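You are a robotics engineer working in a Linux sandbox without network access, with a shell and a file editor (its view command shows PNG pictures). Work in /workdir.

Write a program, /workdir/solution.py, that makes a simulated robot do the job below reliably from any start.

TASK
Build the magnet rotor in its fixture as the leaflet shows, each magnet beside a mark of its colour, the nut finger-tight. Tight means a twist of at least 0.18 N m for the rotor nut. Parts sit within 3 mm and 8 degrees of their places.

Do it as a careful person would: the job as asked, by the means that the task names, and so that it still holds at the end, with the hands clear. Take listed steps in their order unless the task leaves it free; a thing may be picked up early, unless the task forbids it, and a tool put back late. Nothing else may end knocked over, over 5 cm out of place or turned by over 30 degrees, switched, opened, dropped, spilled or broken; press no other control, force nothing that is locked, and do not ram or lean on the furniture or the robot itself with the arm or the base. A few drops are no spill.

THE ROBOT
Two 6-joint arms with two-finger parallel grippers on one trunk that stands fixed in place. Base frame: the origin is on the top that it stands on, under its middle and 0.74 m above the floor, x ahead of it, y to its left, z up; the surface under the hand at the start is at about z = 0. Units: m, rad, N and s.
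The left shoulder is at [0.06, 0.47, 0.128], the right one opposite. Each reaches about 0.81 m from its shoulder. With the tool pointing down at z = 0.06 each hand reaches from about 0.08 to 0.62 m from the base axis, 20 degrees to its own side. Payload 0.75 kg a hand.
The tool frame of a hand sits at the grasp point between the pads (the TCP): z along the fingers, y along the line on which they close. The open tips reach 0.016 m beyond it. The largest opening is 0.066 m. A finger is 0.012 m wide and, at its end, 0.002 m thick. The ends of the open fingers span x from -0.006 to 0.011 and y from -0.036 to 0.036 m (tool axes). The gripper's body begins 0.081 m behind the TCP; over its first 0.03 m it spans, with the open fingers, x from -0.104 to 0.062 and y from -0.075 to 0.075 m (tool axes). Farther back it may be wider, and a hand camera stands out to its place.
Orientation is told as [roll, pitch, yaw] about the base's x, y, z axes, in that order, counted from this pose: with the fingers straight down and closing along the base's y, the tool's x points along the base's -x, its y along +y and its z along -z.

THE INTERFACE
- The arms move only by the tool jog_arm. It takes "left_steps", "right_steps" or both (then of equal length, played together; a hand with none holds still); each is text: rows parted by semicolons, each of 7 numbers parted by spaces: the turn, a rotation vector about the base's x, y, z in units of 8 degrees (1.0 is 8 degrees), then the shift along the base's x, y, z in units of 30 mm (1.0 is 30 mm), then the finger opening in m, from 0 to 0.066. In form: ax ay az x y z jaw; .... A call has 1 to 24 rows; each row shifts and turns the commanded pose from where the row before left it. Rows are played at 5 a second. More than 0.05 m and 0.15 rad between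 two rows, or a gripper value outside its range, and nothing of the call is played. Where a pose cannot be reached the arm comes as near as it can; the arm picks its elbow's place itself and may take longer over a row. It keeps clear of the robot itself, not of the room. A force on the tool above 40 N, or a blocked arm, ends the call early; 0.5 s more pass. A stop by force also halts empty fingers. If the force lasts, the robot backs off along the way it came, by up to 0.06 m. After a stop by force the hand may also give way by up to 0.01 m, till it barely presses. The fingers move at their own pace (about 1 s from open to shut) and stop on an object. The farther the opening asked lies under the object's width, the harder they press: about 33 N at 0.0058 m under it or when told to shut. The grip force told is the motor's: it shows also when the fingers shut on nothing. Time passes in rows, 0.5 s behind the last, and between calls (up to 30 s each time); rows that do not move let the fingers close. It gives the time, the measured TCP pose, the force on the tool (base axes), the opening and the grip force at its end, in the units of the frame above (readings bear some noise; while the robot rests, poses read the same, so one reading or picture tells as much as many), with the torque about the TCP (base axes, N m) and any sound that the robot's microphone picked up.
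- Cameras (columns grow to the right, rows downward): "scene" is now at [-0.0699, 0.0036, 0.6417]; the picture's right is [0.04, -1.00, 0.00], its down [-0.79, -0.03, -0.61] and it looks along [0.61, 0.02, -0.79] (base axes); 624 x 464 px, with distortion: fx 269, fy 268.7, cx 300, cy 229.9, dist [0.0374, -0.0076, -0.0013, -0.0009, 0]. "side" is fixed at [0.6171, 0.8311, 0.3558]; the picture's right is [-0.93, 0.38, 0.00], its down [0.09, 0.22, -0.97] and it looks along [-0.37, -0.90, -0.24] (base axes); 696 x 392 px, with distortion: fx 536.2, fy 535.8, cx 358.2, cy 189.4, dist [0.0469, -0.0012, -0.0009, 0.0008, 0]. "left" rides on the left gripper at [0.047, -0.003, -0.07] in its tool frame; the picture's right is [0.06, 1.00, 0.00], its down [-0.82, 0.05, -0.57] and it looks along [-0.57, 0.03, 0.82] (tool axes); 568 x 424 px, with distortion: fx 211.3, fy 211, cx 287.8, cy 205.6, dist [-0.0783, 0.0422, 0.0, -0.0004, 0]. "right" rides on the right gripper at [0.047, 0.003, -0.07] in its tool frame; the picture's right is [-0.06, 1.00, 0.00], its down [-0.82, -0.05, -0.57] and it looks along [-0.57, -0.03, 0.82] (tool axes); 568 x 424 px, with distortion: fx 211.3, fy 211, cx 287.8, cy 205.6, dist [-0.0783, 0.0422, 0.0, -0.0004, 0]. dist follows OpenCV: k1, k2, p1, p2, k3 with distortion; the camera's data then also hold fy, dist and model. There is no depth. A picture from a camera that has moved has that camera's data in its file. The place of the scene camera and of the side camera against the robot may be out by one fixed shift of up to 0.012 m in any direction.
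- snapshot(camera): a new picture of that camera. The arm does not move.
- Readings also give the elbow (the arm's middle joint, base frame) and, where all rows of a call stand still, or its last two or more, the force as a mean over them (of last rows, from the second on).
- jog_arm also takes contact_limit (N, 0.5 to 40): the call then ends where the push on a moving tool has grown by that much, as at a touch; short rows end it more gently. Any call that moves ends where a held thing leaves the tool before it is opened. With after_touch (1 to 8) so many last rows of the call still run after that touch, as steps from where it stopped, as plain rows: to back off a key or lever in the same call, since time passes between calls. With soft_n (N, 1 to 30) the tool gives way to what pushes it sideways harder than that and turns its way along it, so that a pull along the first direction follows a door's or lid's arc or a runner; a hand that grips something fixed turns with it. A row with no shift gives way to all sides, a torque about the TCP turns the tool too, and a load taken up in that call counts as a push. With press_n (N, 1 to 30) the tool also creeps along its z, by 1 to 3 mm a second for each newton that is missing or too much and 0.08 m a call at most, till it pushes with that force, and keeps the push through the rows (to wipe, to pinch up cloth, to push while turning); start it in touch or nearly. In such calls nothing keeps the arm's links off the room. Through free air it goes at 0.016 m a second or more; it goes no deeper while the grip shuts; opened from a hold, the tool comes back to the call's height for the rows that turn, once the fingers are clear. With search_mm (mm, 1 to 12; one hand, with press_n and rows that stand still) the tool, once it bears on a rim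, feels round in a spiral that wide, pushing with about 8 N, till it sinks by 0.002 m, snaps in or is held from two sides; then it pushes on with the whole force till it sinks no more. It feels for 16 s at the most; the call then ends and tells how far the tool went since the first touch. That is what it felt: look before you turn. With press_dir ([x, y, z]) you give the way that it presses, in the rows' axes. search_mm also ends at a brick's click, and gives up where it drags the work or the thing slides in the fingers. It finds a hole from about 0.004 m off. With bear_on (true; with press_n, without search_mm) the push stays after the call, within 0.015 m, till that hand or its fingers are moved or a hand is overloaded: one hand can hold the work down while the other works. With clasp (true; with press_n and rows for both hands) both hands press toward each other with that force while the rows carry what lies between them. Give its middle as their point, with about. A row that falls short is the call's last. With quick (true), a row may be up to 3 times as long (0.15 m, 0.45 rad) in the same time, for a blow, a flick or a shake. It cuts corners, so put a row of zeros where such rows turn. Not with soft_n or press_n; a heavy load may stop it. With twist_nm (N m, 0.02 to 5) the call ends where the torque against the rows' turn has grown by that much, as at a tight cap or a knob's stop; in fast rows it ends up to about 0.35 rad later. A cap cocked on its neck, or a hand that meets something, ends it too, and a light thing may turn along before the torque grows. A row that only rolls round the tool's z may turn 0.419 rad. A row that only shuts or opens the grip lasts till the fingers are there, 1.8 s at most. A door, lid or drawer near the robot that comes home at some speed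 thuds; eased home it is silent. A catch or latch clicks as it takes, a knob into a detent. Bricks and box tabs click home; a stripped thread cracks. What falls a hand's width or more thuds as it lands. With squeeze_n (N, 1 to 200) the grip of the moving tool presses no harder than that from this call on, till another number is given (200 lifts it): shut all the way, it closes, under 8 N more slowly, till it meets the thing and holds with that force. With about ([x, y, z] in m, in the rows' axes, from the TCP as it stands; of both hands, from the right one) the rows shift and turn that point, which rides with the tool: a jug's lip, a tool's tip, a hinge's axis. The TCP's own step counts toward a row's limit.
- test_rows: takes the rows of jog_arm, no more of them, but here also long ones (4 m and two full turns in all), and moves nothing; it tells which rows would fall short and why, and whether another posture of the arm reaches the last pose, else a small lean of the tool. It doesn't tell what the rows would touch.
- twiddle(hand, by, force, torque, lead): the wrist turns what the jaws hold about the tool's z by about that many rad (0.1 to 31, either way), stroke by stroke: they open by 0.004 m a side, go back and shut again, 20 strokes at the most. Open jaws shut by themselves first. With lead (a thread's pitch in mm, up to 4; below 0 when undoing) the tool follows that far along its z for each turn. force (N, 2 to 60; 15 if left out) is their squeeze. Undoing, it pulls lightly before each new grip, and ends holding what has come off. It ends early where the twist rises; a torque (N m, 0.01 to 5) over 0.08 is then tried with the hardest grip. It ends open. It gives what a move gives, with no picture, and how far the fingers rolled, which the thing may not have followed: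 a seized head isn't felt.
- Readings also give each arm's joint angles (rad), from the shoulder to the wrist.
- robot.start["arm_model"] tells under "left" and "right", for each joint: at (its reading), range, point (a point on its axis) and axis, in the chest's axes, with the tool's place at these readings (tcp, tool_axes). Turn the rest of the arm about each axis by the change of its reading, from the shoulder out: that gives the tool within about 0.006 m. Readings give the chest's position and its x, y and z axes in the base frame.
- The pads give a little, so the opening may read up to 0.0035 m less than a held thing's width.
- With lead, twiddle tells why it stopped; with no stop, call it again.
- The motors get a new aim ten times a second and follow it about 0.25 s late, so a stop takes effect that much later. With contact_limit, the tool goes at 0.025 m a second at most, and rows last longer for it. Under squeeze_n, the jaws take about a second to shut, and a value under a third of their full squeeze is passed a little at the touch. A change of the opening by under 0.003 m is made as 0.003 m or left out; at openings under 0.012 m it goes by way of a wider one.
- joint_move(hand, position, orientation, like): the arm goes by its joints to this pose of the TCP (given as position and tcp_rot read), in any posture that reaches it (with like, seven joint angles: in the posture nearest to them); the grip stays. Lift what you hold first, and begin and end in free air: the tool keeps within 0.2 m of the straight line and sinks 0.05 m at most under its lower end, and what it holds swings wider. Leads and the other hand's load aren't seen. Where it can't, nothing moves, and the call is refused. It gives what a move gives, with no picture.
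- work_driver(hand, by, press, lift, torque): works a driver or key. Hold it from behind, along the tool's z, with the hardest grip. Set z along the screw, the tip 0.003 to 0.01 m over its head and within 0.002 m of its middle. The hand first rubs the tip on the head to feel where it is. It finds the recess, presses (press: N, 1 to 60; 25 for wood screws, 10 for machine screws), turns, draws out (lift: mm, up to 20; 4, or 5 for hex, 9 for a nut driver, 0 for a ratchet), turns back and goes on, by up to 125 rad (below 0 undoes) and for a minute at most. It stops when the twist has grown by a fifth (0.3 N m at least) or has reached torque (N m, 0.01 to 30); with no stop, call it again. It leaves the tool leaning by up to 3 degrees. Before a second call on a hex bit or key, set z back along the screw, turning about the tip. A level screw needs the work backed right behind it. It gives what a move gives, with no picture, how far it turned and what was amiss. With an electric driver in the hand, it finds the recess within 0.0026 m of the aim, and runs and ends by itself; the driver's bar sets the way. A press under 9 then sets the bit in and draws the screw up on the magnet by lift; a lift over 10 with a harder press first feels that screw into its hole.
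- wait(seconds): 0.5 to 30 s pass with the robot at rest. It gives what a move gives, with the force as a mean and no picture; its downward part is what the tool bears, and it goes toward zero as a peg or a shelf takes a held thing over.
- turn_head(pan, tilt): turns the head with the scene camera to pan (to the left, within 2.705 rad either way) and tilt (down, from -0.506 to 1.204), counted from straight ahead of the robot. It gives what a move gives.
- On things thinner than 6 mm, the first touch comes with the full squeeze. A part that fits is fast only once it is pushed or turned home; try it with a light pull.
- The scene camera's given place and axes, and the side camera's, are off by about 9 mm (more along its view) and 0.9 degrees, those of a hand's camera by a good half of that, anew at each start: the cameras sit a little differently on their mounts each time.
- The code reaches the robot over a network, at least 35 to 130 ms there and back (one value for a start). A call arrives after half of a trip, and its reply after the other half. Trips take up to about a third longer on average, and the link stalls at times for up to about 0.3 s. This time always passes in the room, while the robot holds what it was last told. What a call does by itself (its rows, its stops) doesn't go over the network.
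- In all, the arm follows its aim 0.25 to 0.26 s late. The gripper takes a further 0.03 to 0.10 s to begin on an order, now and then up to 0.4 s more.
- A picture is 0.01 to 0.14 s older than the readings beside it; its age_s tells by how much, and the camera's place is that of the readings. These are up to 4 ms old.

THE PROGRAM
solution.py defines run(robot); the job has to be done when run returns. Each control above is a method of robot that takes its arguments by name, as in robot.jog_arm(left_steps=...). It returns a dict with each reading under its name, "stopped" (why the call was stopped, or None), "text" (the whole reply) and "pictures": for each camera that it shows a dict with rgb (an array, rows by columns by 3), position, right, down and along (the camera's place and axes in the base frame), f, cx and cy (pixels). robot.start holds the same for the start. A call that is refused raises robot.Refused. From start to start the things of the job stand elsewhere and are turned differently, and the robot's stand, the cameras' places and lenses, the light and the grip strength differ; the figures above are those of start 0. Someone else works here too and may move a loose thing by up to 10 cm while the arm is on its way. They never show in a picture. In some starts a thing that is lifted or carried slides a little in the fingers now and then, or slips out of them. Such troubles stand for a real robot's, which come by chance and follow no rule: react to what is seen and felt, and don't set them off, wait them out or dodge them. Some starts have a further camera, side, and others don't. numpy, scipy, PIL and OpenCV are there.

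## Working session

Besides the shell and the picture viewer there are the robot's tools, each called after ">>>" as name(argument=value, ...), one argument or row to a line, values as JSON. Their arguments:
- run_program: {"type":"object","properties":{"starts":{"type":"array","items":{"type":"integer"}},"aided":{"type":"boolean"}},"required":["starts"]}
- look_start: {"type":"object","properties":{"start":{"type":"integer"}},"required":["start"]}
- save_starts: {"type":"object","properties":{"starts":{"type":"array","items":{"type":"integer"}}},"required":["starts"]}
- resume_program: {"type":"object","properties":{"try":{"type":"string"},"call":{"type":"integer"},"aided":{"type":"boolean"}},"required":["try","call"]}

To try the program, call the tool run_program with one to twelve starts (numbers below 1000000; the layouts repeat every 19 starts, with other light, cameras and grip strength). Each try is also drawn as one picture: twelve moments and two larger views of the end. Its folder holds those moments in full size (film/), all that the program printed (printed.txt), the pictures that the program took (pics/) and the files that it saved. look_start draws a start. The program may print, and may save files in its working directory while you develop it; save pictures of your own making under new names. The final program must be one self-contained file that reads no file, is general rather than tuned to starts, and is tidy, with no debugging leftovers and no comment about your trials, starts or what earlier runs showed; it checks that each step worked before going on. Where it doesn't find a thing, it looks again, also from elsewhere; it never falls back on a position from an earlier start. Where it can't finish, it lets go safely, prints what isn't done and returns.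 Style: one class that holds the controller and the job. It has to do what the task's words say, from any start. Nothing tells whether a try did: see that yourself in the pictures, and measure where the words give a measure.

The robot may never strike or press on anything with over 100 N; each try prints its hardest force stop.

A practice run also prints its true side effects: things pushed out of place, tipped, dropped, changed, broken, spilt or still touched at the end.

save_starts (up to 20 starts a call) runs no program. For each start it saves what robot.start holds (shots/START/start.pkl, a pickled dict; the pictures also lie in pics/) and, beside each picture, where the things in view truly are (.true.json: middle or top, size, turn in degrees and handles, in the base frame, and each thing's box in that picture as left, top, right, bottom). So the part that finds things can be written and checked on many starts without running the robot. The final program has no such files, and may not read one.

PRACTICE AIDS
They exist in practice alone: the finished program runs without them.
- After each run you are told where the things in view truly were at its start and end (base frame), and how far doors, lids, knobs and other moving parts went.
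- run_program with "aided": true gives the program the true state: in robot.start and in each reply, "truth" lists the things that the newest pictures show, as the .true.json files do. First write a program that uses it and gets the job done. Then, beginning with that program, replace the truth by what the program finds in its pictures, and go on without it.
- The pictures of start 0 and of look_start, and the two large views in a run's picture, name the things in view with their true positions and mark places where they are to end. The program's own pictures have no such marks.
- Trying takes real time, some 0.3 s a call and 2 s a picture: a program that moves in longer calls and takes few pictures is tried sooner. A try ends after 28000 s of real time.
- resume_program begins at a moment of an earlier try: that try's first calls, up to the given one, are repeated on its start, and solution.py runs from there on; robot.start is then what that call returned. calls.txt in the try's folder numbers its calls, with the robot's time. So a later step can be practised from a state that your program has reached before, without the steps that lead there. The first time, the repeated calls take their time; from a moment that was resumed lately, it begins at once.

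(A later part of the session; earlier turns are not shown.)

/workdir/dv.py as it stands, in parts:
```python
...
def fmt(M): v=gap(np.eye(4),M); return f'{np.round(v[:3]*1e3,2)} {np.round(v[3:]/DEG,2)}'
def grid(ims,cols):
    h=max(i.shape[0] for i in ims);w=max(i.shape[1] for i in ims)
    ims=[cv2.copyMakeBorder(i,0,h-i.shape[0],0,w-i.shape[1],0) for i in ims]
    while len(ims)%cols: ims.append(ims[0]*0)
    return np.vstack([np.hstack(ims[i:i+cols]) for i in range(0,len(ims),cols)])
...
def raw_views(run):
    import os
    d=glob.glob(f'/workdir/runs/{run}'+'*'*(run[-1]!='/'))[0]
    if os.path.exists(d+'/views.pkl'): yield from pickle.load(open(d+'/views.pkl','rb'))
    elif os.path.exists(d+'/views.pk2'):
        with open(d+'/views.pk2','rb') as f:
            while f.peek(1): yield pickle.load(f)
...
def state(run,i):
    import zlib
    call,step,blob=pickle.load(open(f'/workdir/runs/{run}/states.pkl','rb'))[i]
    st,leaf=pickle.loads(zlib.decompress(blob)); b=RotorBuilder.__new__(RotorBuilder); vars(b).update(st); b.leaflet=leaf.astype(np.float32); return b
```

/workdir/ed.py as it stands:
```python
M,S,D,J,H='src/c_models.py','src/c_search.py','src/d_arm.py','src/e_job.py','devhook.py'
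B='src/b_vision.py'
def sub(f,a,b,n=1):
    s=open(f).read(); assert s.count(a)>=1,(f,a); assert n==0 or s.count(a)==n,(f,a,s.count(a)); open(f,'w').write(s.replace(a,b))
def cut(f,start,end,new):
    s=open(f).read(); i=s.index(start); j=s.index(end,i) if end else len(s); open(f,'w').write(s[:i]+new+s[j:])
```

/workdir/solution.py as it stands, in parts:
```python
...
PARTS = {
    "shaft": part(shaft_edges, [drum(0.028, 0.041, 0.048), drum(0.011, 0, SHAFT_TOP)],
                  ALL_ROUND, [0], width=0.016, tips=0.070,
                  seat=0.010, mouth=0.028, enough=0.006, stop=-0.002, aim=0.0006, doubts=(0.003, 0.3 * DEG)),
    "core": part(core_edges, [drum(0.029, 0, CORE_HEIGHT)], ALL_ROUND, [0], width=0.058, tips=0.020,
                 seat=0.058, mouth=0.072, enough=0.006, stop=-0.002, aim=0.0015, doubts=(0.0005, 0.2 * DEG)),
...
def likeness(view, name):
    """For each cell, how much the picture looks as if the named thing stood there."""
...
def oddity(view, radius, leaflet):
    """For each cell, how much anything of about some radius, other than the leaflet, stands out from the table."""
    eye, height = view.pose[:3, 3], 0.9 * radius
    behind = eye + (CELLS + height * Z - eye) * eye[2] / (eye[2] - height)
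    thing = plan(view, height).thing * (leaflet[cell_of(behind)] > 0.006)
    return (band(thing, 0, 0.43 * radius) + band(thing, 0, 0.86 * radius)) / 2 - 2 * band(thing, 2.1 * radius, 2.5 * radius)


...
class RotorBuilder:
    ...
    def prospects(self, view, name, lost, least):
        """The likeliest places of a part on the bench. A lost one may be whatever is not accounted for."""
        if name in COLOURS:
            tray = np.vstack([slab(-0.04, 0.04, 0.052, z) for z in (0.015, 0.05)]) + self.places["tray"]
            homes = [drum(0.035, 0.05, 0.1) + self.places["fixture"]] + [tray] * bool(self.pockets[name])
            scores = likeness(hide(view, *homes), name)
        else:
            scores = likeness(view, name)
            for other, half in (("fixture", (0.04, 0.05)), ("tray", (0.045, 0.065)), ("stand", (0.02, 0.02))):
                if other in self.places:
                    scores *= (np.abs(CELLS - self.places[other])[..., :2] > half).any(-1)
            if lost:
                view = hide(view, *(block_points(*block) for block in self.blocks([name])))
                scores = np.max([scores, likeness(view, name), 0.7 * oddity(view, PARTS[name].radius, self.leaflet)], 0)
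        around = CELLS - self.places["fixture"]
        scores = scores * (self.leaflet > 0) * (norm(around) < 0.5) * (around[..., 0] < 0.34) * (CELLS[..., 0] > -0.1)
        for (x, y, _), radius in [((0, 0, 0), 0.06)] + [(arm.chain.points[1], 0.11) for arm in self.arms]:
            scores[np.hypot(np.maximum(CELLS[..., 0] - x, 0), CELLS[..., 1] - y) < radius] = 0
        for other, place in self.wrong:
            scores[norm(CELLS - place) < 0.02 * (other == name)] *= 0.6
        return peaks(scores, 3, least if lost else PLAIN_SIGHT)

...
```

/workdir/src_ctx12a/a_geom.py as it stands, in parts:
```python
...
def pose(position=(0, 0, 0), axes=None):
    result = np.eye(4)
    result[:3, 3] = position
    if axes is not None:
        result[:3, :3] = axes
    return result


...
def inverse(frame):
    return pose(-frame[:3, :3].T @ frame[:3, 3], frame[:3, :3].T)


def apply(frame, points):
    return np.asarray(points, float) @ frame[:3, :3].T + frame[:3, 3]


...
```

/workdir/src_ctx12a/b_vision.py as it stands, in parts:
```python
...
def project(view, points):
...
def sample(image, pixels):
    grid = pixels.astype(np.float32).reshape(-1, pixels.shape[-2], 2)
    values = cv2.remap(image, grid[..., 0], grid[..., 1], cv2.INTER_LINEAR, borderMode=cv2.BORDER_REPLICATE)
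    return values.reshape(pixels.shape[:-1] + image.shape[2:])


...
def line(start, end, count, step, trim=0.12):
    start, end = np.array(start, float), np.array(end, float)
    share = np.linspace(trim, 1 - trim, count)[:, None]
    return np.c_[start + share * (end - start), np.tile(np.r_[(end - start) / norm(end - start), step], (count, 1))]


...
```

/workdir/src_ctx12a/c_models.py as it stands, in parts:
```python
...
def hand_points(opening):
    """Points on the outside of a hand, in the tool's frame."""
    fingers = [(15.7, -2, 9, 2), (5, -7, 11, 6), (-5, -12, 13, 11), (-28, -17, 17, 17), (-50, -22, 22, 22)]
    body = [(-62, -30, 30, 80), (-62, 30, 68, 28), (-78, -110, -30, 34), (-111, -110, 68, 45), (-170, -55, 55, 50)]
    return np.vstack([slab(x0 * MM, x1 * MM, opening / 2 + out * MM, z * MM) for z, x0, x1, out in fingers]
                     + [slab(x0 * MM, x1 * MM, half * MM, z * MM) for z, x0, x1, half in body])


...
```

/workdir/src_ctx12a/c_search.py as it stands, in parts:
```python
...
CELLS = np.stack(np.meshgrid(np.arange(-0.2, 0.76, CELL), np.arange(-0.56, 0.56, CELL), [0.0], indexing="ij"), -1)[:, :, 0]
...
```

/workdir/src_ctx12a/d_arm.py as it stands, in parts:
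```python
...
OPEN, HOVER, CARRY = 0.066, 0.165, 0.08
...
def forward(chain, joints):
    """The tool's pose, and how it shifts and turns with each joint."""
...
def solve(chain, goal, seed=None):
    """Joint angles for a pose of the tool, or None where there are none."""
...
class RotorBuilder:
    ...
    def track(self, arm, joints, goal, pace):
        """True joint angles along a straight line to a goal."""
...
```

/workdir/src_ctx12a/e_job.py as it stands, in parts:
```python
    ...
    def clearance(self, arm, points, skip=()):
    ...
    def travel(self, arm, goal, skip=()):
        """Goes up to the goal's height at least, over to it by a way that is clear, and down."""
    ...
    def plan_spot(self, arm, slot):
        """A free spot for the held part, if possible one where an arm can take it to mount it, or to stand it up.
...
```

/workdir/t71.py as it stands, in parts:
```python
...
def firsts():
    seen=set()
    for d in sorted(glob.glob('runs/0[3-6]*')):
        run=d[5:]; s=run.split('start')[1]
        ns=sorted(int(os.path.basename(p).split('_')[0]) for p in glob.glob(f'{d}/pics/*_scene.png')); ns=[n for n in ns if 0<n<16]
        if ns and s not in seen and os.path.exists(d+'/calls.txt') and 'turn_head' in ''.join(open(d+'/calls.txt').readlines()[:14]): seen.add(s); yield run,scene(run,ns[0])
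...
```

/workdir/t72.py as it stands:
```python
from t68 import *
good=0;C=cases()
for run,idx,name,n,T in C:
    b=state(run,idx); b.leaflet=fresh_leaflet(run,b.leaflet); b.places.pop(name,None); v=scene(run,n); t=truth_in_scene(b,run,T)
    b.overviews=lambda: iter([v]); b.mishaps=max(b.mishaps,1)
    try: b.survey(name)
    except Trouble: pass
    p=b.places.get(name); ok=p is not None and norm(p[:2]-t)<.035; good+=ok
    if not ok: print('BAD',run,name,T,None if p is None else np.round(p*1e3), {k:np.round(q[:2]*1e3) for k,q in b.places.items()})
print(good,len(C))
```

>>> run_program(
  starts=[132,133,134,135,136,137,138,139,140,141,142,143],
  aided=true,
)

```text
start 132: the program ran to its end; ended at 1088 s after 798 calls; force stops 0; side effects: none; picture: runs/068_start132/film.png
truly, at the start (base frame, m): collared shaft middle [0.157, -0.073, 0.06], turned -120.0 degrees; rotor core middle [0.366, 0.09, 0.02], turned -171.0 degrees; red magnet middle [0.249, -0.166, 0.026], turned -90.0 degrees; blue magnet middle [0.301, -0.166, 0.026], turned -90.0 degrees; red magnet middle [0.249, -0.21, 0.026], turned -90.0 degrees; blue magnet middle [0.301, -0.21, 0.026], turned -90.0 degrees; red magnet middle [0.249, -0.254, 0.026], turned -90.0 degrees; blue magnet middle [0.301, -0.254, 0.026], turned -90.0 degrees; balance ring middle [0.142, 0.13, 0.005], turned -5.0 degrees; rotor nut middle [0.323, -0.083, 0.006], turned -165.0 degrees; leaflet middle [0.651, -0.119, 0.133], turned -91.0 degrees
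truly, at the end (base frame, m): collared shaft middle [0.31, 0.0, 0.07], turned -90.0 degrees; rotor core middle [0.31, 0.0, 0.078], turned -89.0 degrees; red magnet middle [0.32, 0.019, 0.078], turned -119.0 degrees; blue magnet middle [0.331, 0.001, 0.078], turned -179.0 degrees; red magnet middle [0.289, 0.0, 0.078], turned 1.0 degrees; blue magnet middle [0.299, 0.018, 0.078], turned -59.0 degrees; red magnet middle [0.321, -0.018, 0.078], turned -59.0 degrees; blue magnet middle [0.3, -0.018, 0.078], turned -119.0 degrees; balance ring middle [0.31, 0.0, 0.103], turned -164.0 degrees; rotor nut middle [0.31, 0.0, 0.113], turned 122.0 degrees
The rotor is built and its nut is tight.

start 133: the program ran to its end; ended at 1101 s after 851 calls; force stops 0; side effects: none; picture: runs/068_start133/film.png
truly, at the start (base frame, m): collared shaft middle [0.295, -0.2, 0.06], turned -121.0 degrees; rotor core middle [0.263, 0.075, 0.02], turned -37.0 degrees; red magnet middle [0.149, -0.266, 0.026], turned -90.0 degrees; blue magnet middle [0.201, -0.266, 0.026], turned -90.0 degrees; red magnet middle [0.149, -0.31, 0.026], turned -90.0 degrees; blue magnet middle [0.201, -0.31, 0.026], turned -90.0 degrees; red magnet middle [0.149, -0.354, 0.026], turned -90.0 degrees; blue magnet middle [0.201, -0.354, 0.026], turned -90.0 degrees; balance ring middle [0.292, 0.217, 0.005], turned 112.0 degrees; rotor nut middle [0.202, -0.195, 0.006], turned -6.0 degrees; leaflet middle [0.533, -0.206, 0.133], turned -105.0 degrees
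truly, at the end (base frame, m): collared shaft middle [0.21, -0.1, 0.07], turned -90.0 degrees; rotor core middle [0.21, -0.1, 0.078], turned -89.0 degrees; red magnet middle [0.22, -0.081, 0.078], turned 61.0 degrees; blue magnet middle [0.231, -0.1, 0.078], turned 1.0 degrees; red magnet middle [0.189, -0.1, 0.078], turned 1.0 degrees; blue magnet middle [0.199, -0.082, 0.078], turned -59.0 degrees; red magnet middle [0.221, -0.118, 0.078], turned 121.0 degrees; blue magnet middle [0.2, -0.118, 0.078], turned 61.0 degrees; balance ring middle [0.21, -0.1, 0.103], turned 156.0 degrees; rotor nut middle [0.21, -0.1, 0.113], turned 97.0 degrees; leaflet middle [0.533, -0.206, 0.133], turned -105.0 degrees
The rotor is built and its nut is tight.

start 134: the program ran to its end; ended at 970 s after 721 calls; force stops 0; side effects: none; picture: runs/068_start134/film.png
truly, at the start (base frame, m): collared shaft middle [0.179, 0.198, 0.066], turned -153.0 degrees; rotor core middle [-0.075, 0.245, 0.02], turned 172.0 degrees; red magnet middle [0.099, -0.116, 0.026], turned -90.0 degrees; blue magnet middle [0.151, -0.116, 0.026], turned -90.0 degrees; red magnet middle [0.099, -0.16, 0.026], turned -90.0 degrees; blue magnet middle [0.151, -0.16, 0.026], turned -90.0 degrees; red magnet middle [0.099, -0.204, 0.026], turned -90.0 degrees; blue magnet middle [0.151, -0.204, 0.026], turned -90.0 degrees; balance ring middle [0.29, 0.099, 0.005], turned -122.0 degrees; rotor nut middle [0.109, -0.056, 0.006], turned -108.0 degrees; leaflet middle [0.501, -0.052, 0.133], turned -99.0 degrees
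truly, at the end (base frame, m): collared shaft middle [0.16, 0.05, 0.07], turned -90.0 degrees; rotor core middle [0.16, 0.049, 0.078], turned -91.0 degrees; red magnet middle [0.171, 0.067, 0.078], turned 60.0 degrees; blue magnet middle [0.181, 0.049, 0.078], turned 0.0 degrees; red magnet middle [0.139, 0.049, 0.078], turned -1.0 degrees; blue magnet middle [0.149, 0.068, 0.078], turned -61.0 degrees; red magnet middle [0.17, 0.031, 0.078], turned -60.0 degrees; blue magnet middle [0.149, 0.031, 0.078], turned 59.0 degrees; balance ring middle [0.16, 0.05, 0.103], turned -141.0 degrees; rotor nut middle [0.16, 0.05, 0.113], turned -59.0 degrees
The rotor is built and its nut is tight.

start 135: the program ran to its end; ended at 1145 s after 811 calls; force stops 0; side effects: none; picture: runs/068_start135/film.png
truly, at the start (base frame, m): collared shaft middle [0.227, 0.152, 0.06], turned 60.0 degrees; rotor core middle [0.244, 0.243, 0.02], turned -19.0 degrees; red magnet middle [0.049, -0.166, 0.026], turned -90.0 degrees; blue magnet middle [0.101, -0.166, 0.026], turned -90.0 degrees; red magnet middle [0.049, -0.21, 0.026], turned -90.0 degrees; blue magnet middle [0.101, -0.21, 0.026], turned -90.0 degrees; red magnet middle [0.049, -0.254, 0.026], turned -90.0 degrees; blue magnet middle [0.101, -0.254, 0.026], turned -90.0 degrees; balance ring middle [0.252, -0.007, 0.005], turned -12.0 degrees; rotor nut middle [0.227, -0.234, 0.006], turned -161.0 degrees; leaflet middle [0.44, -0.059, 0.133], turned -82.0 degrees
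truly, at the end (base frame, m): collared shaft middle [0.11, 0.0, 0.07], turned -91.0 degrees; rotor core middle [0.11, 0.0, 0.078], turned -91.0 degrees; red magnet middle [0.121, 0.018, 0.078], turned 59.0 degrees; blue magnet middle [0.131, -0.001, 0.078], turned 0.0 degrees; red magnet middle [0.09, 0.0, 0.078], turned 180.0 degrees; blue magnet middle [0.1, 0.018, 0.078], turned -60.0 degrees; red magnet middle [0.121, -0.018, 0.078], turned 120.0 degrees; blue magnet middle [0.1, -0.018, 0.078], turned -121.0 degrees; balance ring middle [0.11, 0.0, 0.103], turned -32.0 degrees; rotor nut middle [0.11, 0.0, 0.112], turned 31.0 degrees; leaflet middle [0.44, -0.059, 0.133], turned -82.0 degrees
Trouble: the red cannot be mounted as it is held
Trouble: the nut is no longer where it was
The rotor is built and its nut is tight.

start 136: the program ran to its end; ended at 1403 s after 979 calls; force stops 0; side effects: none; picture: runs/068_start136/film.png
truly, at the start (base frame, m): collared shaft middle [0.278, 0.014, 0.06], turned -176.0 degrees; rotor core middle [0.345, 0.145, 0.02], turned -2.0 degrees; red magnet middle [0.149, -0.066, 0.026], turned -90.0 degrees; blue magnet middle [0.201, -0.066, 0.026], turned -90.0 degrees; red magnet middle [0.149, -0.11, 0.026], turned -90.0 degrees; blue magnet middle [0.201, -0.11, 0.026], turned -90.0 degrees; red magnet middle [0.149, -0.154, 0.026], turned -90.0 degrees; blue magnet middle [0.201, -0.154, 0.026], turned -90.0 degrees; balance ring middle [0.324, 0.336, 0.005], turned 130.0 degrees; rotor nut middle [0.345, -0.031, 0.006], turned -144.0 degrees; leaflet middle [0.535, 0.112, 0.133], turned -95.0 degrees
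truly, at the end (base frame, m): collared shaft middle [0.21, 0.1, 0.07], turned -90.0 degrees; rotor core middle [0.21, 0.1, 0.078], turned -90.0 degrees; red magnet middle [0.221, 0.118, 0.078], turned -120.0 degrees; blue magnet middle [0.231, 0.099, 0.078], turned -179.0 degrees; red magnet middle [0.189, 0.099, 0.078], turned -179.0 degrees; blue magnet middle [0.2, 0.118, 0.078], turned 120.0 degrees; red magnet middle [0.221, 0.081, 0.078], turned 120.0 degrees; blue magnet middle [0.2, 0.081, 0.078], turned -120.0 degrees; balance ring middle [0.21, 0.1, 0.103], turned 93.0 degrees; rotor nut middle [0.21, 0.1, 0.113], turned -82.0 degrees; leaflet middle [0.535, 0.112, 0.133], turned -95.0 degrees
Trouble: the ring is no longer where it was
The rotor is built and its nut is tight.

start 137: the program ran to its end; ended at 1225 s after 943 calls; force stops 1, the hardest at 46 N; side effects: none; picture: runs/068_start137/film.png
truly, at the start (base frame, m): collared shaft middle [0.433, 0.143, 0.06], turned -127.0 degrees; rotor core middle [0.311, 0.261, 0.02], turned 79.0 degrees; red magnet middle [0.249, -0.216, 0.026], turned -90.0 degrees; blue magnet middle [0.301, -0.216, 0.026], turned -90.0 degrees; red magnet middle [0.249, -0.26, 0.026], turned -90.0 degrees; blue magnet middle [0.301, -0.26, 0.026], turned -90.0 degrees; red magnet middle [0.249, -0.304, 0.026], turned -90.0 degrees; blue magnet middle [0.301, -0.304, 0.026], turned -90.0 degrees; balance ring middle [0.414, -0.017, 0.005], turned 2.0 degrees; rotor nut middle [0.378, -0.237, 0.006], turned -126.0 degrees; leaflet middle [0.608, 0.058, 0.133], turned -89.0 degrees
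truly, at the end (base frame, m): collared shaft middle [0.31, -0.05, 0.07], turned -93.0 degrees; rotor core middle [0.31, -0.05, 0.078], turned -94.0 degrees; red magnet middle [0.322, -0.033, 0.078], turned 56.0 degrees; blue magnet middle [0.331, -0.052, 0.078], turned -5.0 degrees; red magnet middle [0.289, -0.049, 0.078], turned -4.0 degrees; blue magnet middle [0.301, -0.031, 0.078], turned -64.0 degrees; red magnet middle [0.319, -0.069, 0.078], turned -64.0 degrees; blue magnet middle [0.299, -0.068, 0.078], turned -124.0 degrees; balance ring middle [0.31, -0.051, 0.103], turned -17.0 degrees; rotor nut middle [0.31, -0.05, 0.113], turned -83.0 degrees
Trouble: the right arm was stopped: stopped in row 8 (right hand): the force on the tool passed its limit at 46 N (the readings are from after the stop); the commanded pose is now the measured one
Trouble: the ring is no longer where it was
Trouble: the right arm was stopped: stopped in row 6 (right hand): the held thing left the tool; the commanded pose is now the measured one
The rotor is built and its nut is tight.

start 138: the program ran to its end; ended at 1059 s after 802 calls; force stops 0; side effects: none; picture: runs/068_start138/film.png
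truly, at the start (base frame, m): collared shaft middle [0.149, -0.102, 0.06], turned -114.0 degrees; rotor core middle [0.052, 0.253, 0.02], turned -87.0 degrees; red magnet middle [0.149, -0.216, 0.026], turned -90.0 degrees; blue magnet middle [0.201, -0.216, 0.026], turned -90.0 degrees; red magnet middle [0.149, -0.26, 0.026], turned -90.0 degrees; blue magnet middle [0.201, -0.26, 0.026], turned -90.0 degrees; red magnet middle [0.149, -0.304, 0.026], turned -90.0 degrees; blue magnet middle [0.201, -0.304, 0.026], turned -90.0 degrees; balance ring middle [0.178, 0.284, 0.005], turned 105.0 degrees; rotor nut middle [0.3, -0.098, 0.006], turned 67.0 degrees; leaflet middle [0.482, -0.087, 0.133], turned -74.0 degrees
truly, at the end (base frame, m): collared shaft middle [0.21, -0.05, 0.07], turned -91.0 degrees; rotor core middle [0.21, -0.05, 0.078], turned -91.0 degrees; red magnet middle [0.221, -0.032, 0.078], turned 59.0 degrees; blue magnet middle [0.231, -0.05, 0.078], turned -1.0 degrees; red magnet middle [0.189, -0.05, 0.078], turned -1.0 degrees; blue magnet middle [0.2, -0.032, 0.078], turned -61.0 degrees; red magnet middle [0.22, -0.069, 0.078], turned -61.0 degrees; blue magnet middle [0.199, -0.068, 0.078], turned 59.0 degrees; balance ring middle [0.21, -0.05, 0.102], turned -98.0 degrees; rotor nut middle [0.21, -0.05, 0.112], turned 113.0 degrees; leaflet middle [0.482, -0.087, 0.133], turned -74.0 degrees
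Trouble: the ring is no longer where it was
The rotor is built and its nut is tight.

start 139: the program ran to its end; ended at 1072 s after 825 calls; force stops 0; side effects: none; picture: runs/068_start139/film.png
truly, at the start (base frame, m): collared shaft middle [0.404, 0.146, 0.06], turned 32.0 degrees; rotor core middle [0.417, -0.032, 0.02], turned -18.0 degrees; red magnet middle [0.249, -0.166, 0.026], turned -90.0 degrees; blue magnet middle [0.301, -0.166, 0.026], turned -90.0 degrees; red magnet middle [0.249, -0.21, 0.026], turned -90.0 degrees; blue magnet middle [0.301, -0.21, 0.026], turned -90.0 degrees; red magnet middle [0.249, -0.254, 0.026], turned -90.0 degrees; blue magnet middle [0.301, -0.254, 0.026], turned -90.0 degrees; balance ring middle [0.359, 0.395, 0.005], turned 118.0 degrees; rotor nut middle [0.48, -0.234, 0.006], turned -174.0 degrees; leaflet middle [0.621, 0.08, 0.133], turned -92.0 degrees
truly, at the end (base frame, m): collared shaft middle [0.31, 0.0, 0.07], turned -91.0 degrees; rotor core middle [0.31, 0.0, 0.078], turned -91.0 degrees; red magnet middle [0.321, 0.018, 0.078], turned 60.0 degrees; blue magnet middle [0.331, 0.0, 0.078], turned -1.0 degrees; red magnet middle [0.289, 0.0, 0.078], turned 179.0 degrees; blue magnet middle [0.299, 0.018, 0.078], turned -61.0 degrees; red magnet middle [0.32, -0.018, 0.078], turned 119.0 degrees; blue magnet middle [0.299, -0.018, 0.078], turned 60.0 degrees; balance ring middle [0.31, 0.0, 0.103], turned -77.0 degrees; rotor nut middle [0.31, 0.0, 0.113], turned -168.0 degrees
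Trouble: the core is no longer where it was
The rotor is built and its nut is tight.

start 140: the program ran to its end; ended at 1063 s after 815 calls; force stops 0; side effects: none; picture: runs/068_start140/film.png
truly, at the start (base frame, m): collared shaft middle [0.25, 0.407, 0.06], turned 19.0 degrees; rotor core middle [0.36, 0.188, 0.02], turned -138.0 degrees; red magnet middle [0.149, -0.116, 0.026], turned -90.0 degrees; blue magnet middle [0.201, -0.116, 0.026], turned -90.0 degrees; red magnet middle [0.149, -0.16, 0.026], turned -90.0 degrees; blue magnet middle [0.201, -0.16, 0.026], turned -90.0 degrees; red magnet middle [0.149, -0.204, 0.026], turned -90.0 degrees; blue magnet middle [0.201, -0.204, 0.026], turned -90.0 degrees; balance ring middle [0.336, -0.066, 0.005], turned 119.0 degrees; rotor nut middle [0.266, -0.226, 0.006], turned 118.0 degrees; leaflet middle [0.565, 0.099, 0.133], turned -93.0 degrees
truly, at the end (base frame, m): collared shaft middle [0.21, 0.05, 0.07], turned -91.0 degrees; rotor core middle [0.21, 0.05, 0.078], turned -91.0 degrees; red magnet middle [0.221, 0.067, 0.078], turned -121.0 degrees; blue magnet middle [0.231, 0.05, 0.078], turned 179.0 degrees; red magnet middle [0.189, 0.05, 0.078], turned -1.0 degrees; blue magnet middle [0.2, 0.068, 0.078], turned 118.0 degrees; red magnet middle [0.22, 0.031, 0.078], turned -61.0 degrees; blue magnet middle [0.199, 0.032, 0.078], turned 59.0 degrees; balance ring middle [0.21, 0.05, 0.103], turned 13.0 degrees; rotor nut middle [0.21, 0.05, 0.113], turned -165.0 degrees
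The rotor is built and its nut is tight.

start 141: the program ran to its end; ended at 1572 s after 1042 calls; force stops 0; side effects: none; picture: runs/068_start141/film.png
truly, at the start (base frame, m): collared shaft middle [0.439, 0.186, 0.06], turned 159.0 degrees; rotor core middle [0.516, 0.294, 0.02], turned -58.0 degrees; red magnet middle [0.299, -0.116, 0.026], turned -90.0 degrees; blue magnet middle [0.351, -0.116, 0.026], turned -90.0 degrees; red magnet middle [0.299, -0.16, 0.026], turned -90.0 degrees; blue magnet middle [0.351, -0.16, 0.026], turned -90.0 degrees; red magnet middle [0.299, -0.204, 0.026], turned -90.0 degrees; blue magnet middle [0.351, -0.204, 0.026], turned -90.0 degrees; balance ring middle [0.141, 0.152, 0.005], turned 32.0 degrees; rotor nut middle [0.416, -0.176, 0.006], turned -136.0 degrees; leaflet middle [0.657, -0.004, 0.133], turned -76.0 degrees
truly, at the end (base frame, m): collared shaft middle [0.36, 0.05, 0.07], turned -92.0 degrees; rotor core middle [0.36, 0.05, 0.078], turned -91.0 degrees; red magnet middle [0.37, 0.068, 0.078], turned -121.0 degrees; blue magnet middle [0.381, 0.049, 0.078], turned 179.0 degrees; red magnet middle [0.339, 0.05, 0.078], turned 179.0 degrees; blue magnet middle [0.35, 0.068, 0.078], turned -61.0 degrees; red magnet middle [0.37, 0.031, 0.078], turned -61.0 degrees; blue magnet middle [0.349, 0.032, 0.078], turned -121.0 degrees; balance ring middle [0.36, 0.05, 0.103], turned -162.0 degrees; rotor nut middle [0.36, 0.05, 0.113], turned -141.0 degrees
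Trouble: the nut is no longer where it was
The rotor is built and its nut is tight.

start 142: the program ran to its end; ended at 1138 s after 836 calls; force stops 0; side effects: none; picture: runs/068_start142/film.png
truly, at the start (base frame, m): collared shaft middle [0.143, -0.018, 0.06], turned 71.0 degrees; rotor core middle [0.353, 0.277, 0.02], turned 13.0 degrees; red magnet middle [0.249, -0.166, 0.026], turned -90.0 degrees; blue magnet middle [0.301, -0.166, 0.026], turned -90.0 degrees; red magnet middle [0.249, -0.21, 0.026], turned -90.0 degrees; blue magnet middle [0.301, -0.21, 0.026], turned -90.0 degrees; red magnet middle [0.249, -0.254, 0.026], turned -90.0 degrees; blue magnet middle [0.301, -0.254, 0.026], turned -90.0 degrees; balance ring middle [0.255, 0.277, 0.005], turned -28.0 degrees; rotor nut middle [0.302, -0.081, 0.006], turned -151.0 degrees; leaflet middle [0.565, 0.035, 0.133], turned -85.0 degrees
truly, at the end (base frame, m): collared shaft middle [0.31, 0.0, 0.07], turned -94.0 degrees; rotor core middle [0.31, 0.0, 0.078], turned -93.0 degrees; red magnet middle [0.321, 0.017, 0.078], turned 57.0 degrees; blue magnet middle [0.331, -0.002, 0.078], turned -4.0 degrees; red magnet middle [0.289, 0.001, 0.078], turned -3.0 degrees; blue magnet middle [0.301, 0.018, 0.078], turned -63.0 degrees; red magnet middle [0.319, -0.019, 0.078], turned -63.0 degrees; blue magnet middle [0.298, -0.018, 0.078], turned 57.0 degrees; balance ring middle [0.31, 0.0, 0.103], turned 109.0 degrees; rotor nut middle [0.31, 0.0, 0.113], turned -144.0 degrees
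Trouble: the nut does not show on the shaft
The rotor is built and its nut is tight.

start 143: the program ran to its end; ended at 1007 s after 781 calls; force stops 0; side effects: none; picture: runs/068_start143/film.png
truly, at the start (base frame, m): collared shaft middle [0.186, -0.147, 0.06], turned 101.0 degrees; rotor core middle [0.101, -0.136, 0.02], turned -180.0 degrees; red magnet middle [0.149, -0.216, 0.026], turned -90.0 degrees; blue magnet middle [0.201, -0.216, 0.026], turned -90.0 degrees; red magnet middle [0.149, -0.26, 0.026], turned -90.0 degrees; blue magnet middle [0.201, -0.26, 0.026], turned -90.0 degrees; red magnet middle [0.149, -0.304, 0.026], turned -90.0 degrees; blue magnet middle [0.201, -0.304, 0.026], turned -90.0 degrees; balance ring middle [0.197, 0.239, 0.005], turned 26.0 degrees; rotor nut middle [0.275, -0.173, 0.006], turned 105.0 degrees; leaflet middle [0.47, -0.142, 0.133], turned -81.0 degrees
truly, at the end (base frame, m): collared shaft middle [0.21, -0.05, 0.07], turned -90.0 degrees; rotor core middle [0.21, -0.05, 0.078], turned -90.0 degrees; red magnet middle [0.221, -0.032, 0.078], turned 60.0 degrees; blue magnet middle [0.231, -0.05, 0.078], turned 0.0 degrees; red magnet middle [0.189, -0.05, 0.078], turned -1.0 degrees; blue magnet middle [0.2, -0.032, 0.078], turned -60.0 degrees; red magnet middle [0.221, -0.068, 0.078], turned -60.0 degrees; blue magnet middle [0.2, -0.068, 0.078], turned 60.0 degrees; balance ring middle [0.21, -0.05, 0.103], turned 7.0 degrees; rotor nut middle [0.21, -0.05, 0.113], turned 98.0 degrees; leaflet middle [0.47, -0.142, 0.133], turned -81.0 degrees
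The rotor is built and its nut is tight.
```

```bash
cd /workdir && rm -rf src_ctx12b && cp -r src src_ctx12b; grep -B9 -A8 "passed its limit" runs/068_start137/log.txt | cut -c1-260 | head -30; echo ......; grep -B8 -A14 "cannot be mounted" runs/068_start135/log.txt | cut -c1-220; echo .....; grep -B8 -A14 "does not show on the shaft" runs/068_start142/log.txt | cut -c1-200
cat > t77.py <<'E'
from t71 import *
ims=[]
for run,v in list(firsts())[-30::5]:
    rgb=np.ascontiguousarray(sample(v.image,project(v,CELLS))[...,::-1].astype(np.uint8)); cv2.line(rgb,(0,50),(600,50),(0,0,255)); ims.append(rgb[:200][::-1,::-1])
cv2.imwrite('v/a.png',grid(ims,2))
E
python t77.py
```

```text
723 survey fixture[298 -64] tray[ 263 -273] stand[286 110] ring[396 -32] nut[ 358 -248]
723 plan_pick ring right direct=False lean 32
737 sight #133 r ring_edges q0.99 [ 5.2  1.4 -0.6] [ 0.8 -0.2 -0.2]
737 plan_pick ring right direct=False lean 32
742 sight #134 r ring_edges q0.84 [-0.5  0.3  0.9] [0.1 0.2 0.1]
744 sight #135 r ring_edges q0.82 [ 0.5 -1.5  0.6] [ 0.4 -0.1 -0. ]
745 sink None (-1.7,-0.0,10.0|3) (-1.4,0.2,7.1|2) F7 e1.06
750 sink None (-1.4,0.2,7.1|2) (-1.4,-0.4,4.3|3) (-1.6,-0.4,2.8|2) (-0.4,0.5,1.3|2) (-0.3,0.5,1.3|5) (0.3,0.5,1.2|5) (1.0,1.2,1.0|8) F8 e1.05
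754 held #136 ring q0.66 w55.4 [ 1.3 -1.3  1.3] [-0.3 -0.5 -0. ]
   TEXT 766.0 stopped in row 8 (right hand): the force on the tool passed its limit at 46 N (the readings are from after the stop); the commanded pose is now the measured one
!!!!! the right arm was stopped: stopped in row 8 (right hand): the force on the tool passed its limit at 46 N (the readings are from after the stop); the commanded pose is now the measured one ['fp2', 'advance', 'fetch', 'g', 'put_down', 'g', 'travel', 'glide
===== ring None [17]
774 held #137 ring q0.75 w55.4 [-0.8  0.5 -0.4] [0.1 0.  0. ]
776 held #138 ring q0.78 w55.4 [-0.2 -0.6  0.1] [-0.  -0.1 -0. ]
784 sink ring (0.5,-0.2,9.1|2) (1.1,-0.2,8.0|3) (1.1,-0.2,6.0|4) (0.3,0.0,4.1|2) (0.1,-0.1,2.3|3) (0.1,0.4,2.1|6) (0.1,1.4,2.0|8) F8 e2.03
791 put_down {'nut': array([ 358., -248.]), 'ring': array([160., -59.])}
803 survey fixture[298 -64] tray[ 263 -273] stand[286 110] ring[160 -56] nut[ 358 -248]
803 plan_pick ring right direct=True lean 0
811 travel miss [1.3 2.4 4.7]
......
===== red 3 [6]
300 plan_pick red right direct=True lean 0
309 sight #42 r tray_edges q0.99 [-0.4  3.9  0.1] [-0.1  0.1  1.2]
313 sight #43 r magnet_edgesred0.016 q0.90 [ -9.6   1.1 -13.5] [ 1.2 -0.3 -1.6]
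314 sight #44 r magnet_edgesred0.016 q0.76 [-2.6  1.7 -6.3] [ 2.4 -0.2 -0.9]
318 sink None (1.1,-0.4,15.5|4) (0.5,0.7,12.0|5) (0.6,0.2,8.7|5) (0.3,-0.5,5.8|4) F4 e2.31
322 sink None (0.3,-0.5,5.8|4) (0.0,0.1,4.4|4) (-0.0,0.3,2.9|5) (-0.3,-0.4,1.2|4) (-0.3,-0.3,-0.4|5) F5 e2.32
325 held #45 red q0.97 w3.8 [0.9 0.3 0.4] [-0.4 -0.5  0. ]
!!!!! the red cannot be mounted as it is held ['fp2', 'advance', 'mount']
===== red 3 [7]
338 held #46 red q0.76 w3.8 [ 0.  0. -0.] [ 0.  0. -0.]
340 held #47 red q0.82 w3.8 [-0. -0. -0.] [ 0.  0. -0.]
350 sink red (-1.0,0.4,9.5|4) (-1.2,0.2,7.0|4) (-0.6,0.4,6.3|5) (-1.0,0.4,4.1|3) (-0.3,0.5,2.0|4) (-0.4,0.2,0.3|4) (-0.4,-0.2,-1.4|8) (-0.4,-0.1,-1.4|9) (0.1,1.5,-1.3|11) F11 e1.30
356 put_down {'ring': array([240.,  -2.]), 'nut': array([ 214., -224.]), 'red': array([180.,  22.])}
356 plan_pick red left direct=True lean 0
382 sight #48 l magnet_edgesred q1.00 [ 0.5 -0.4 -1.6] [-0.7 -0.1 -0.1]
382 find_fallen #49 red None
382 plan_pick red left direct=True lean 0
408 sight #50 l magnet_edgesred q0.92 [-0.7 -0.3 -0.3] [-0.2 -1.2 -0.4]
410 sight #51 l magnet_edgesred q1.00 [ 0.4 -0.3  1.3] [-0.5 -1.2  0.1]
412 sink None (-1.0,-0.7,15.6|3) (-0.0,-1.8,12.1|4) (-0.6,-0.9,8.3|4) F4 e1.45
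417 sink None (-0.6,-0.9,8.3|4) (-0.4,-0.6,6.5|4) (-0.3,-0.6,4.9|4) (-0.3,0.4,2.1|4) (-0.6,0.3,1.2|4) (-0.2,0.9,-2.2|4) F4 e1.47
421 held #52 red q1.00 w3.8 [0.3 0.  0.8] [-0.  -1.3 -0. ]
.....
848 sink nut (0.4,0.4,27.0|5) (-0.2,-0.0,27.3|3) (-0.5,0.6,23.8|4) F25 e0.77
853 sink nut (-0.5,0.6,23.8|4) (-0.7,1.1,22.6|1) (-0.5,0.6,22.8|1) (0.1,-0.3,23.1|4) (0.4,-1.2,22.3|6) (-0.1,-0.4,18.0|4) (-0.9,0.9,12.1|2) F20 e0.82
860 sink nut (-0.9,0.9,12.1|2) (-1.0,0.4,10.0|4) (-0.9,0.1,10.1|6) (-1.1,0.4,10.1|6) (-0.7,-0.2,10.0|8) (-0.9,0.1,10.0|8) (-0.7,-0.2,10.0|6) (-0.7,-0.8,10.2|10) F18 e0.86
867 sight #132 l rotor_edges91 q0.85 [-0.1  0.  -0.5] [-0.2 -0.2  0. ]
867 sight_fitted nut h 10.9
881 roll 281 True j-2.81 w23.1 M0.04 F[ 4.  -8.   0.5]
893 sight #133 l rotor_edges91 q0.82 [ 0.1  0.2 -1.6] [-0.2 -0.1 -0.1]
893 sight_fitted nut h NONE
!!!!! the nut does not show on the shaft ['fp2', 'advance', 'tighten']
===== nut None [19]
903 sight #134 l rotor_edges91 q0.86 [-0. -0.  0.] [ 0. -0.  0.]
903 sight_fitted nut h 10.1
910 sink None (0.9,0.9,24.1|-3) (1.0,0.3,22.2|4) (0.6,0.3,17.0|5) (-0.3,-0.2,12.3|4) (-0.7,0.7,8.8|4) (-0.4,0.5,7.8|4) F22 e0.86
917 sink None (-0.4,0.5,7.8|4) (-0.3,0.1,7.8|2) (-0.4,-0.2,6.6|5) (-0.6,0.8,2.0|2) (-0.5,0.6,1.9|3) (-0.4,0.3,1.3|3) (0.0,-0.3,0.9|3) (0.1,-0.9,0.2|4) F18 e0.89
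925 sight #135 l rotor_edges91 q0.86 [-0.1  0.  -0.1] [-0.1 -0.  -0. ]
925 sight_fitted nut h 8.9
944 roll 287 True j-2.84 w23.1 M0.06 F[  6.3 -11.7   0.3]
955 sight #136 l rotor_edges91 q0.84 [-0.   0.1 -0. ] [-0.1  0.  -0.1]
955 sight_fitted nut h 9.1
970 roll 300 True j-2.82 w23.1 M0.05 F[ 5.6 -9.1  0.9]
981 sight #137 l rotor_edges91 q0.82 [ 0.1 -0.   0. ] [-0.  0. -0.]
981 sight_fitted nut h 7.4
1000 roll 300 True j-2.83 w23.1 M0.04 F[  8.7 -17.4   6.5]
```

View /workdir/v/a.png

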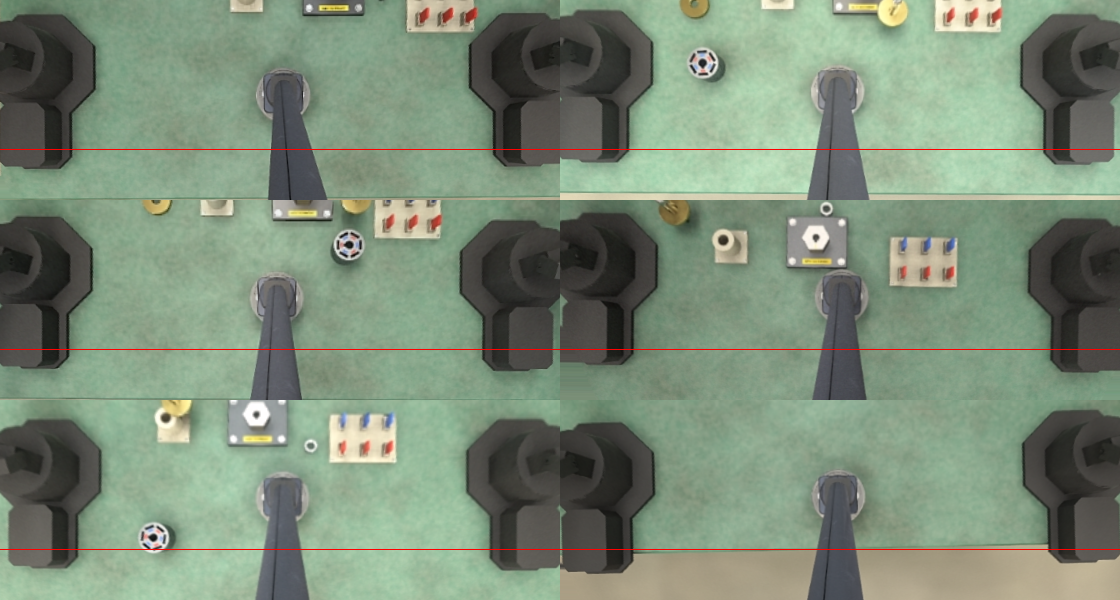

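```bash
cd /workdir && python - <<'E'
from ed import *
sub(J,"""                scores = np.max([scores, likeness(view, name), 0.7 * oddity(view, PARTS[name].radius, self.leaflet)], 0)
""","""                odd = oddity(view, PARTS[name].radius, self.leaflet) * (CELLS[..., 0] > -0.1)
                scores = np.max([scores, likeness(view, name), 0.7 * odd], 0)
""")
sub(J," * (around[..., 0] < 0.34) * (CELLS[..., 0] > -0.1)"," * (around[..., 0] < 0.34)")
E
python t72.py | tail -5 | cut -c1-120; awk '$2>750 && $2<780' runs/068_start137/calls.txt | tr '\n' ';'
cat > dz.py <<'E'
def run(robot):
    r=robot.start
    print({k:v for k,v in r.items() if k.startswith('right_')})
    for c in ('scene','right','side'):
        try: robot.snapshot(camera=c)
        except Exception as e: print(c,e)
E
cp dz.py solution.py
```

```text
BAD 049_start82 shaft ([420, 318, 23], -117.0, 107) [336. 380.   0.] {'fixture': array([318.,  -6.]), 'tray': array([ 28
BAD 054_start120 shaft ([490, 40, 23], 154.0, 107) [344. 382.   0.] {'fixture': array([324.,   0.]), 'tray': array([ 288
BAD 054_start121 shaft ([456, 283, 23], -13.0, 107) [300. -52.   0.] {'fixture': array([198.,  60.]), 'tray': array([ 16
BAD 054_start122 blue ([346, -59, 9], -87.0, 90) None {'fixture': array([368.,  48.]), 'tray': array([ 335., -166.]), 's
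58 62
637 750.4 s jog_arm;638 751.9 s jog_arm;639 753.9 s jog_arm;640 753.9 s snapshot;641 756.9 s jog_arm;642 762.7 s jog_arm;643 763.8 s jog_arm;644 766.0 s jog_arm;645 769.2 s jog_arm;646 769.9 s joint_move;647 772.0 s jog_arm;648 773.8 s jog_arm;649 773.9 s snapshot;650 776.3 s jog_arm;651 776.4 s snapshot;652 778.5 s jog_arm;653 779.5 s jog_arm;
```

>>> resume_program(
  try="068_start137",
  call=644,
  aided=true,
)

```text
start 137: the program ran to its end; ended at 766 s after 3 calls; force stops 1, the hardest at 46 N; side effects: pm ring is still touched; pm core is still touched; picture: runs/069_start137/film.png
truly, at the start (base frame, m): collared shaft middle [0.433, 0.143, 0.06], turned -127.0 degrees; rotor core middle [0.311, 0.261, 0.02], turned 79.0 degrees; red magnet middle [0.249, -0.216, 0.026], turned -90.0 degrees; blue magnet middle [0.301, -0.216, 0.026], turned -90.0 degrees; red magnet middle [0.249, -0.26, 0.026], turned -90.0 degrees; blue magnet middle [0.301, -0.26, 0.026], turned -90.0 degrees; red magnet middle [0.249, -0.304, 0.026], turned -90.0 degrees; blue magnet middle [0.301, -0.304, 0.026], turned -90.0 degrees; balance ring middle [0.414, -0.017, 0.005], turned 2.0 degrees; rotor nut middle [0.378, -0.237, 0.006], turned -126.0 degrees; leaflet middle [0.608, 0.058, 0.133], turned -89.0 degrees
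truly, at the end (base frame, m): collared shaft middle [0.311, -0.049, 0.07], turned -91.0 degrees; rotor core middle [0.311, -0.049, 0.078], turned -94.0 degrees; red magnet middle [0.323, -0.031, 0.077], turned 56.0 degrees; blue magnet middle [0.332, -0.05, 0.078], turned -3.0 degrees; red magnet middle [0.29, -0.047, 0.078], turned -3.0 degrees; blue magnet middle [0.301, -0.03, 0.078], turned -64.0 degrees; red magnet middle [0.32, -0.068, 0.078], turned -64.0 degrees; blue magnet middle [0.299, -0.066, 0.079], turned -123.0 degrees; balance ring middle [0.237, -0.063, 0.083], turned -1.0 degrees; rotor nut middle [0.378, -0.237, 0.006], turned -126.0 degrees; leaflet middle [0.608, 0.058, 0.133], turned -89.0 degrees
{'right_position': [0.2415, -0.0671, 0.1007], 'right_tcp_rot': [0.1, -0.569, 1.984], 'right_wrist_force': [2.6, 0.1, 4.2], 'right_moment': [-0.17, -0.29, -0.14], 'right_width': 0.0554, 'right_finger_force': 22.8, 'right_joint angles': [0.911, 0.239, 0.0, 1.806, 0.658, 1.009, -1.438], 'right_elbow': [0.1391, -0.3679, 0.4051]}
```

```bash
cd /workdir && ls runs/069_start137/pics | tail; python - <<'E'
from dv import *
ims=[cv2.imread(p) for p in sorted(glob.glob('runs/069_start137/pics/*.png'))[-3:]]
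cv2.imwrite('v/a.png',grid(ims,3))
E
```

```text
697_scene.json
697_scene.png
698_right.json
698_right.png
699_side.json
699_side.png
```

View /workdir/v/a.png

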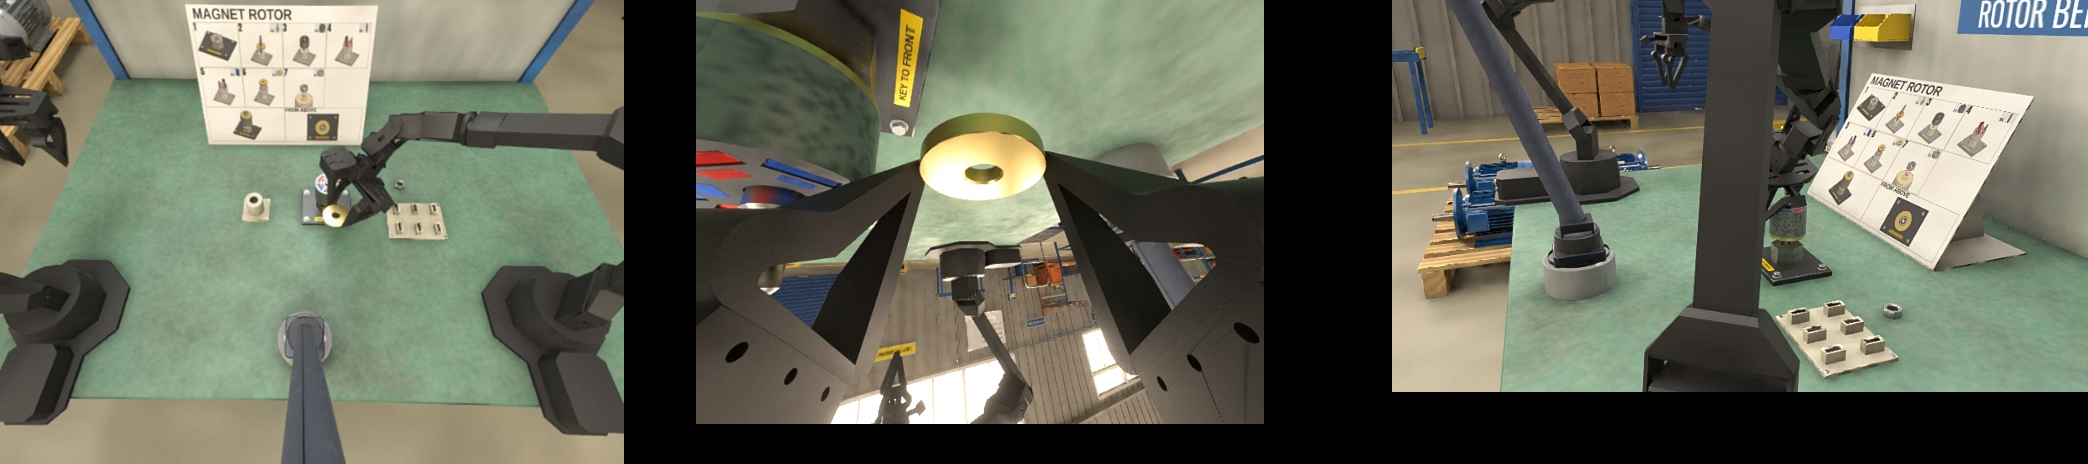

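```bash
cd /workdir && cat > t78.py <<'E'
from dv import *
b=state('068_start137',17); arm=b.arms[0]; V=list(raw_views('068_start137')); stop=b.tool(arm)
print('stop',fmt(stop),'clear',b.clearance(arm,apply(stop,hand_points(0.))),b.clearance(arm,apply(stop,hand_points(.056))),arm.jaw,arm.width)
tool=V[136][2][1]; arm.joints=solve(arm.chain,tool)-arm.errors[:6]; arm.barred=[]
def glide(arm,goal,*a,**k):
    tr=b.track(arm,arm.joints+arm.errors[:6],goal,.012)
    print('glide',fmt(goal),[np.round([b.clearance(arm,apply(forward(arm.chain,j)[0],hand_points(o)))*1e3 for j in tr]).astype(int).tolist() for o in (0,.056)])
    arm.joints=tr[-1]-arm.errors[:6]
b.glide=glide
where=b.plan_spot(arm,None); print(fmt(where))
b.travel(arm,pose(CARRY*Z)@where@inverse(arm.held))
E
python t78.py
```

```text
stop [242.7  -67.58  98.42] [-137.55   85.49   41.54] clear 0.012728770774289994 0.0035220441773863194 0.0 0.0554
[175.83 -46.44   0.  ] [0.   0.   0.32]
glide [421.47 -21.64  98.3 ] [-139.09   79.53   39.06] [[17, 19, 25, 33, 35, 35, 37], [17, 19, 25, 33, 35, 35, 37]]
glide [ 200.  -235.    98.3] [-139.09   79.53   39.06] [[37, 37, 37, 37, 31, 24, 18, 15, 15, 16, 19, 24, 30, 37, 45, 54, 58, 58, 58, 58, 58, 58, 58, 58, 58, 58, 58], [37, 33, 24, 17, 11, 10, 8, 10, 13, 16, 18, 21, 24, 28, 33, 39, 47, 56, 58, 58, 58, 58, 58, 58, 58, 58, 58]]
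glide [ 200.  -235.    98.3] [-138.36   78.97   39.81] [[58, 58], [58, 58]]
glide [257.21 -41.18  98.3 ] [-138.36   78.97   39.81] [[58, 58, 58, 58, 58, 58, 58, 58, 49, 38, 34, 31, 24, 22, 18, 16, 11, 11], [58, 58, 58, 58, 58, 58, 58, 58, 49, 38, 34, 27, 20, 11, 2, -2, -3, -3]]
glide [177.77 -50.62  98.3 ] [-138.36   78.97   39.81] [[11, 6, 5, 5, 5, 5, 16, 28], [-3, -1, 4, 5, 5, 5, 16, 28]]
```

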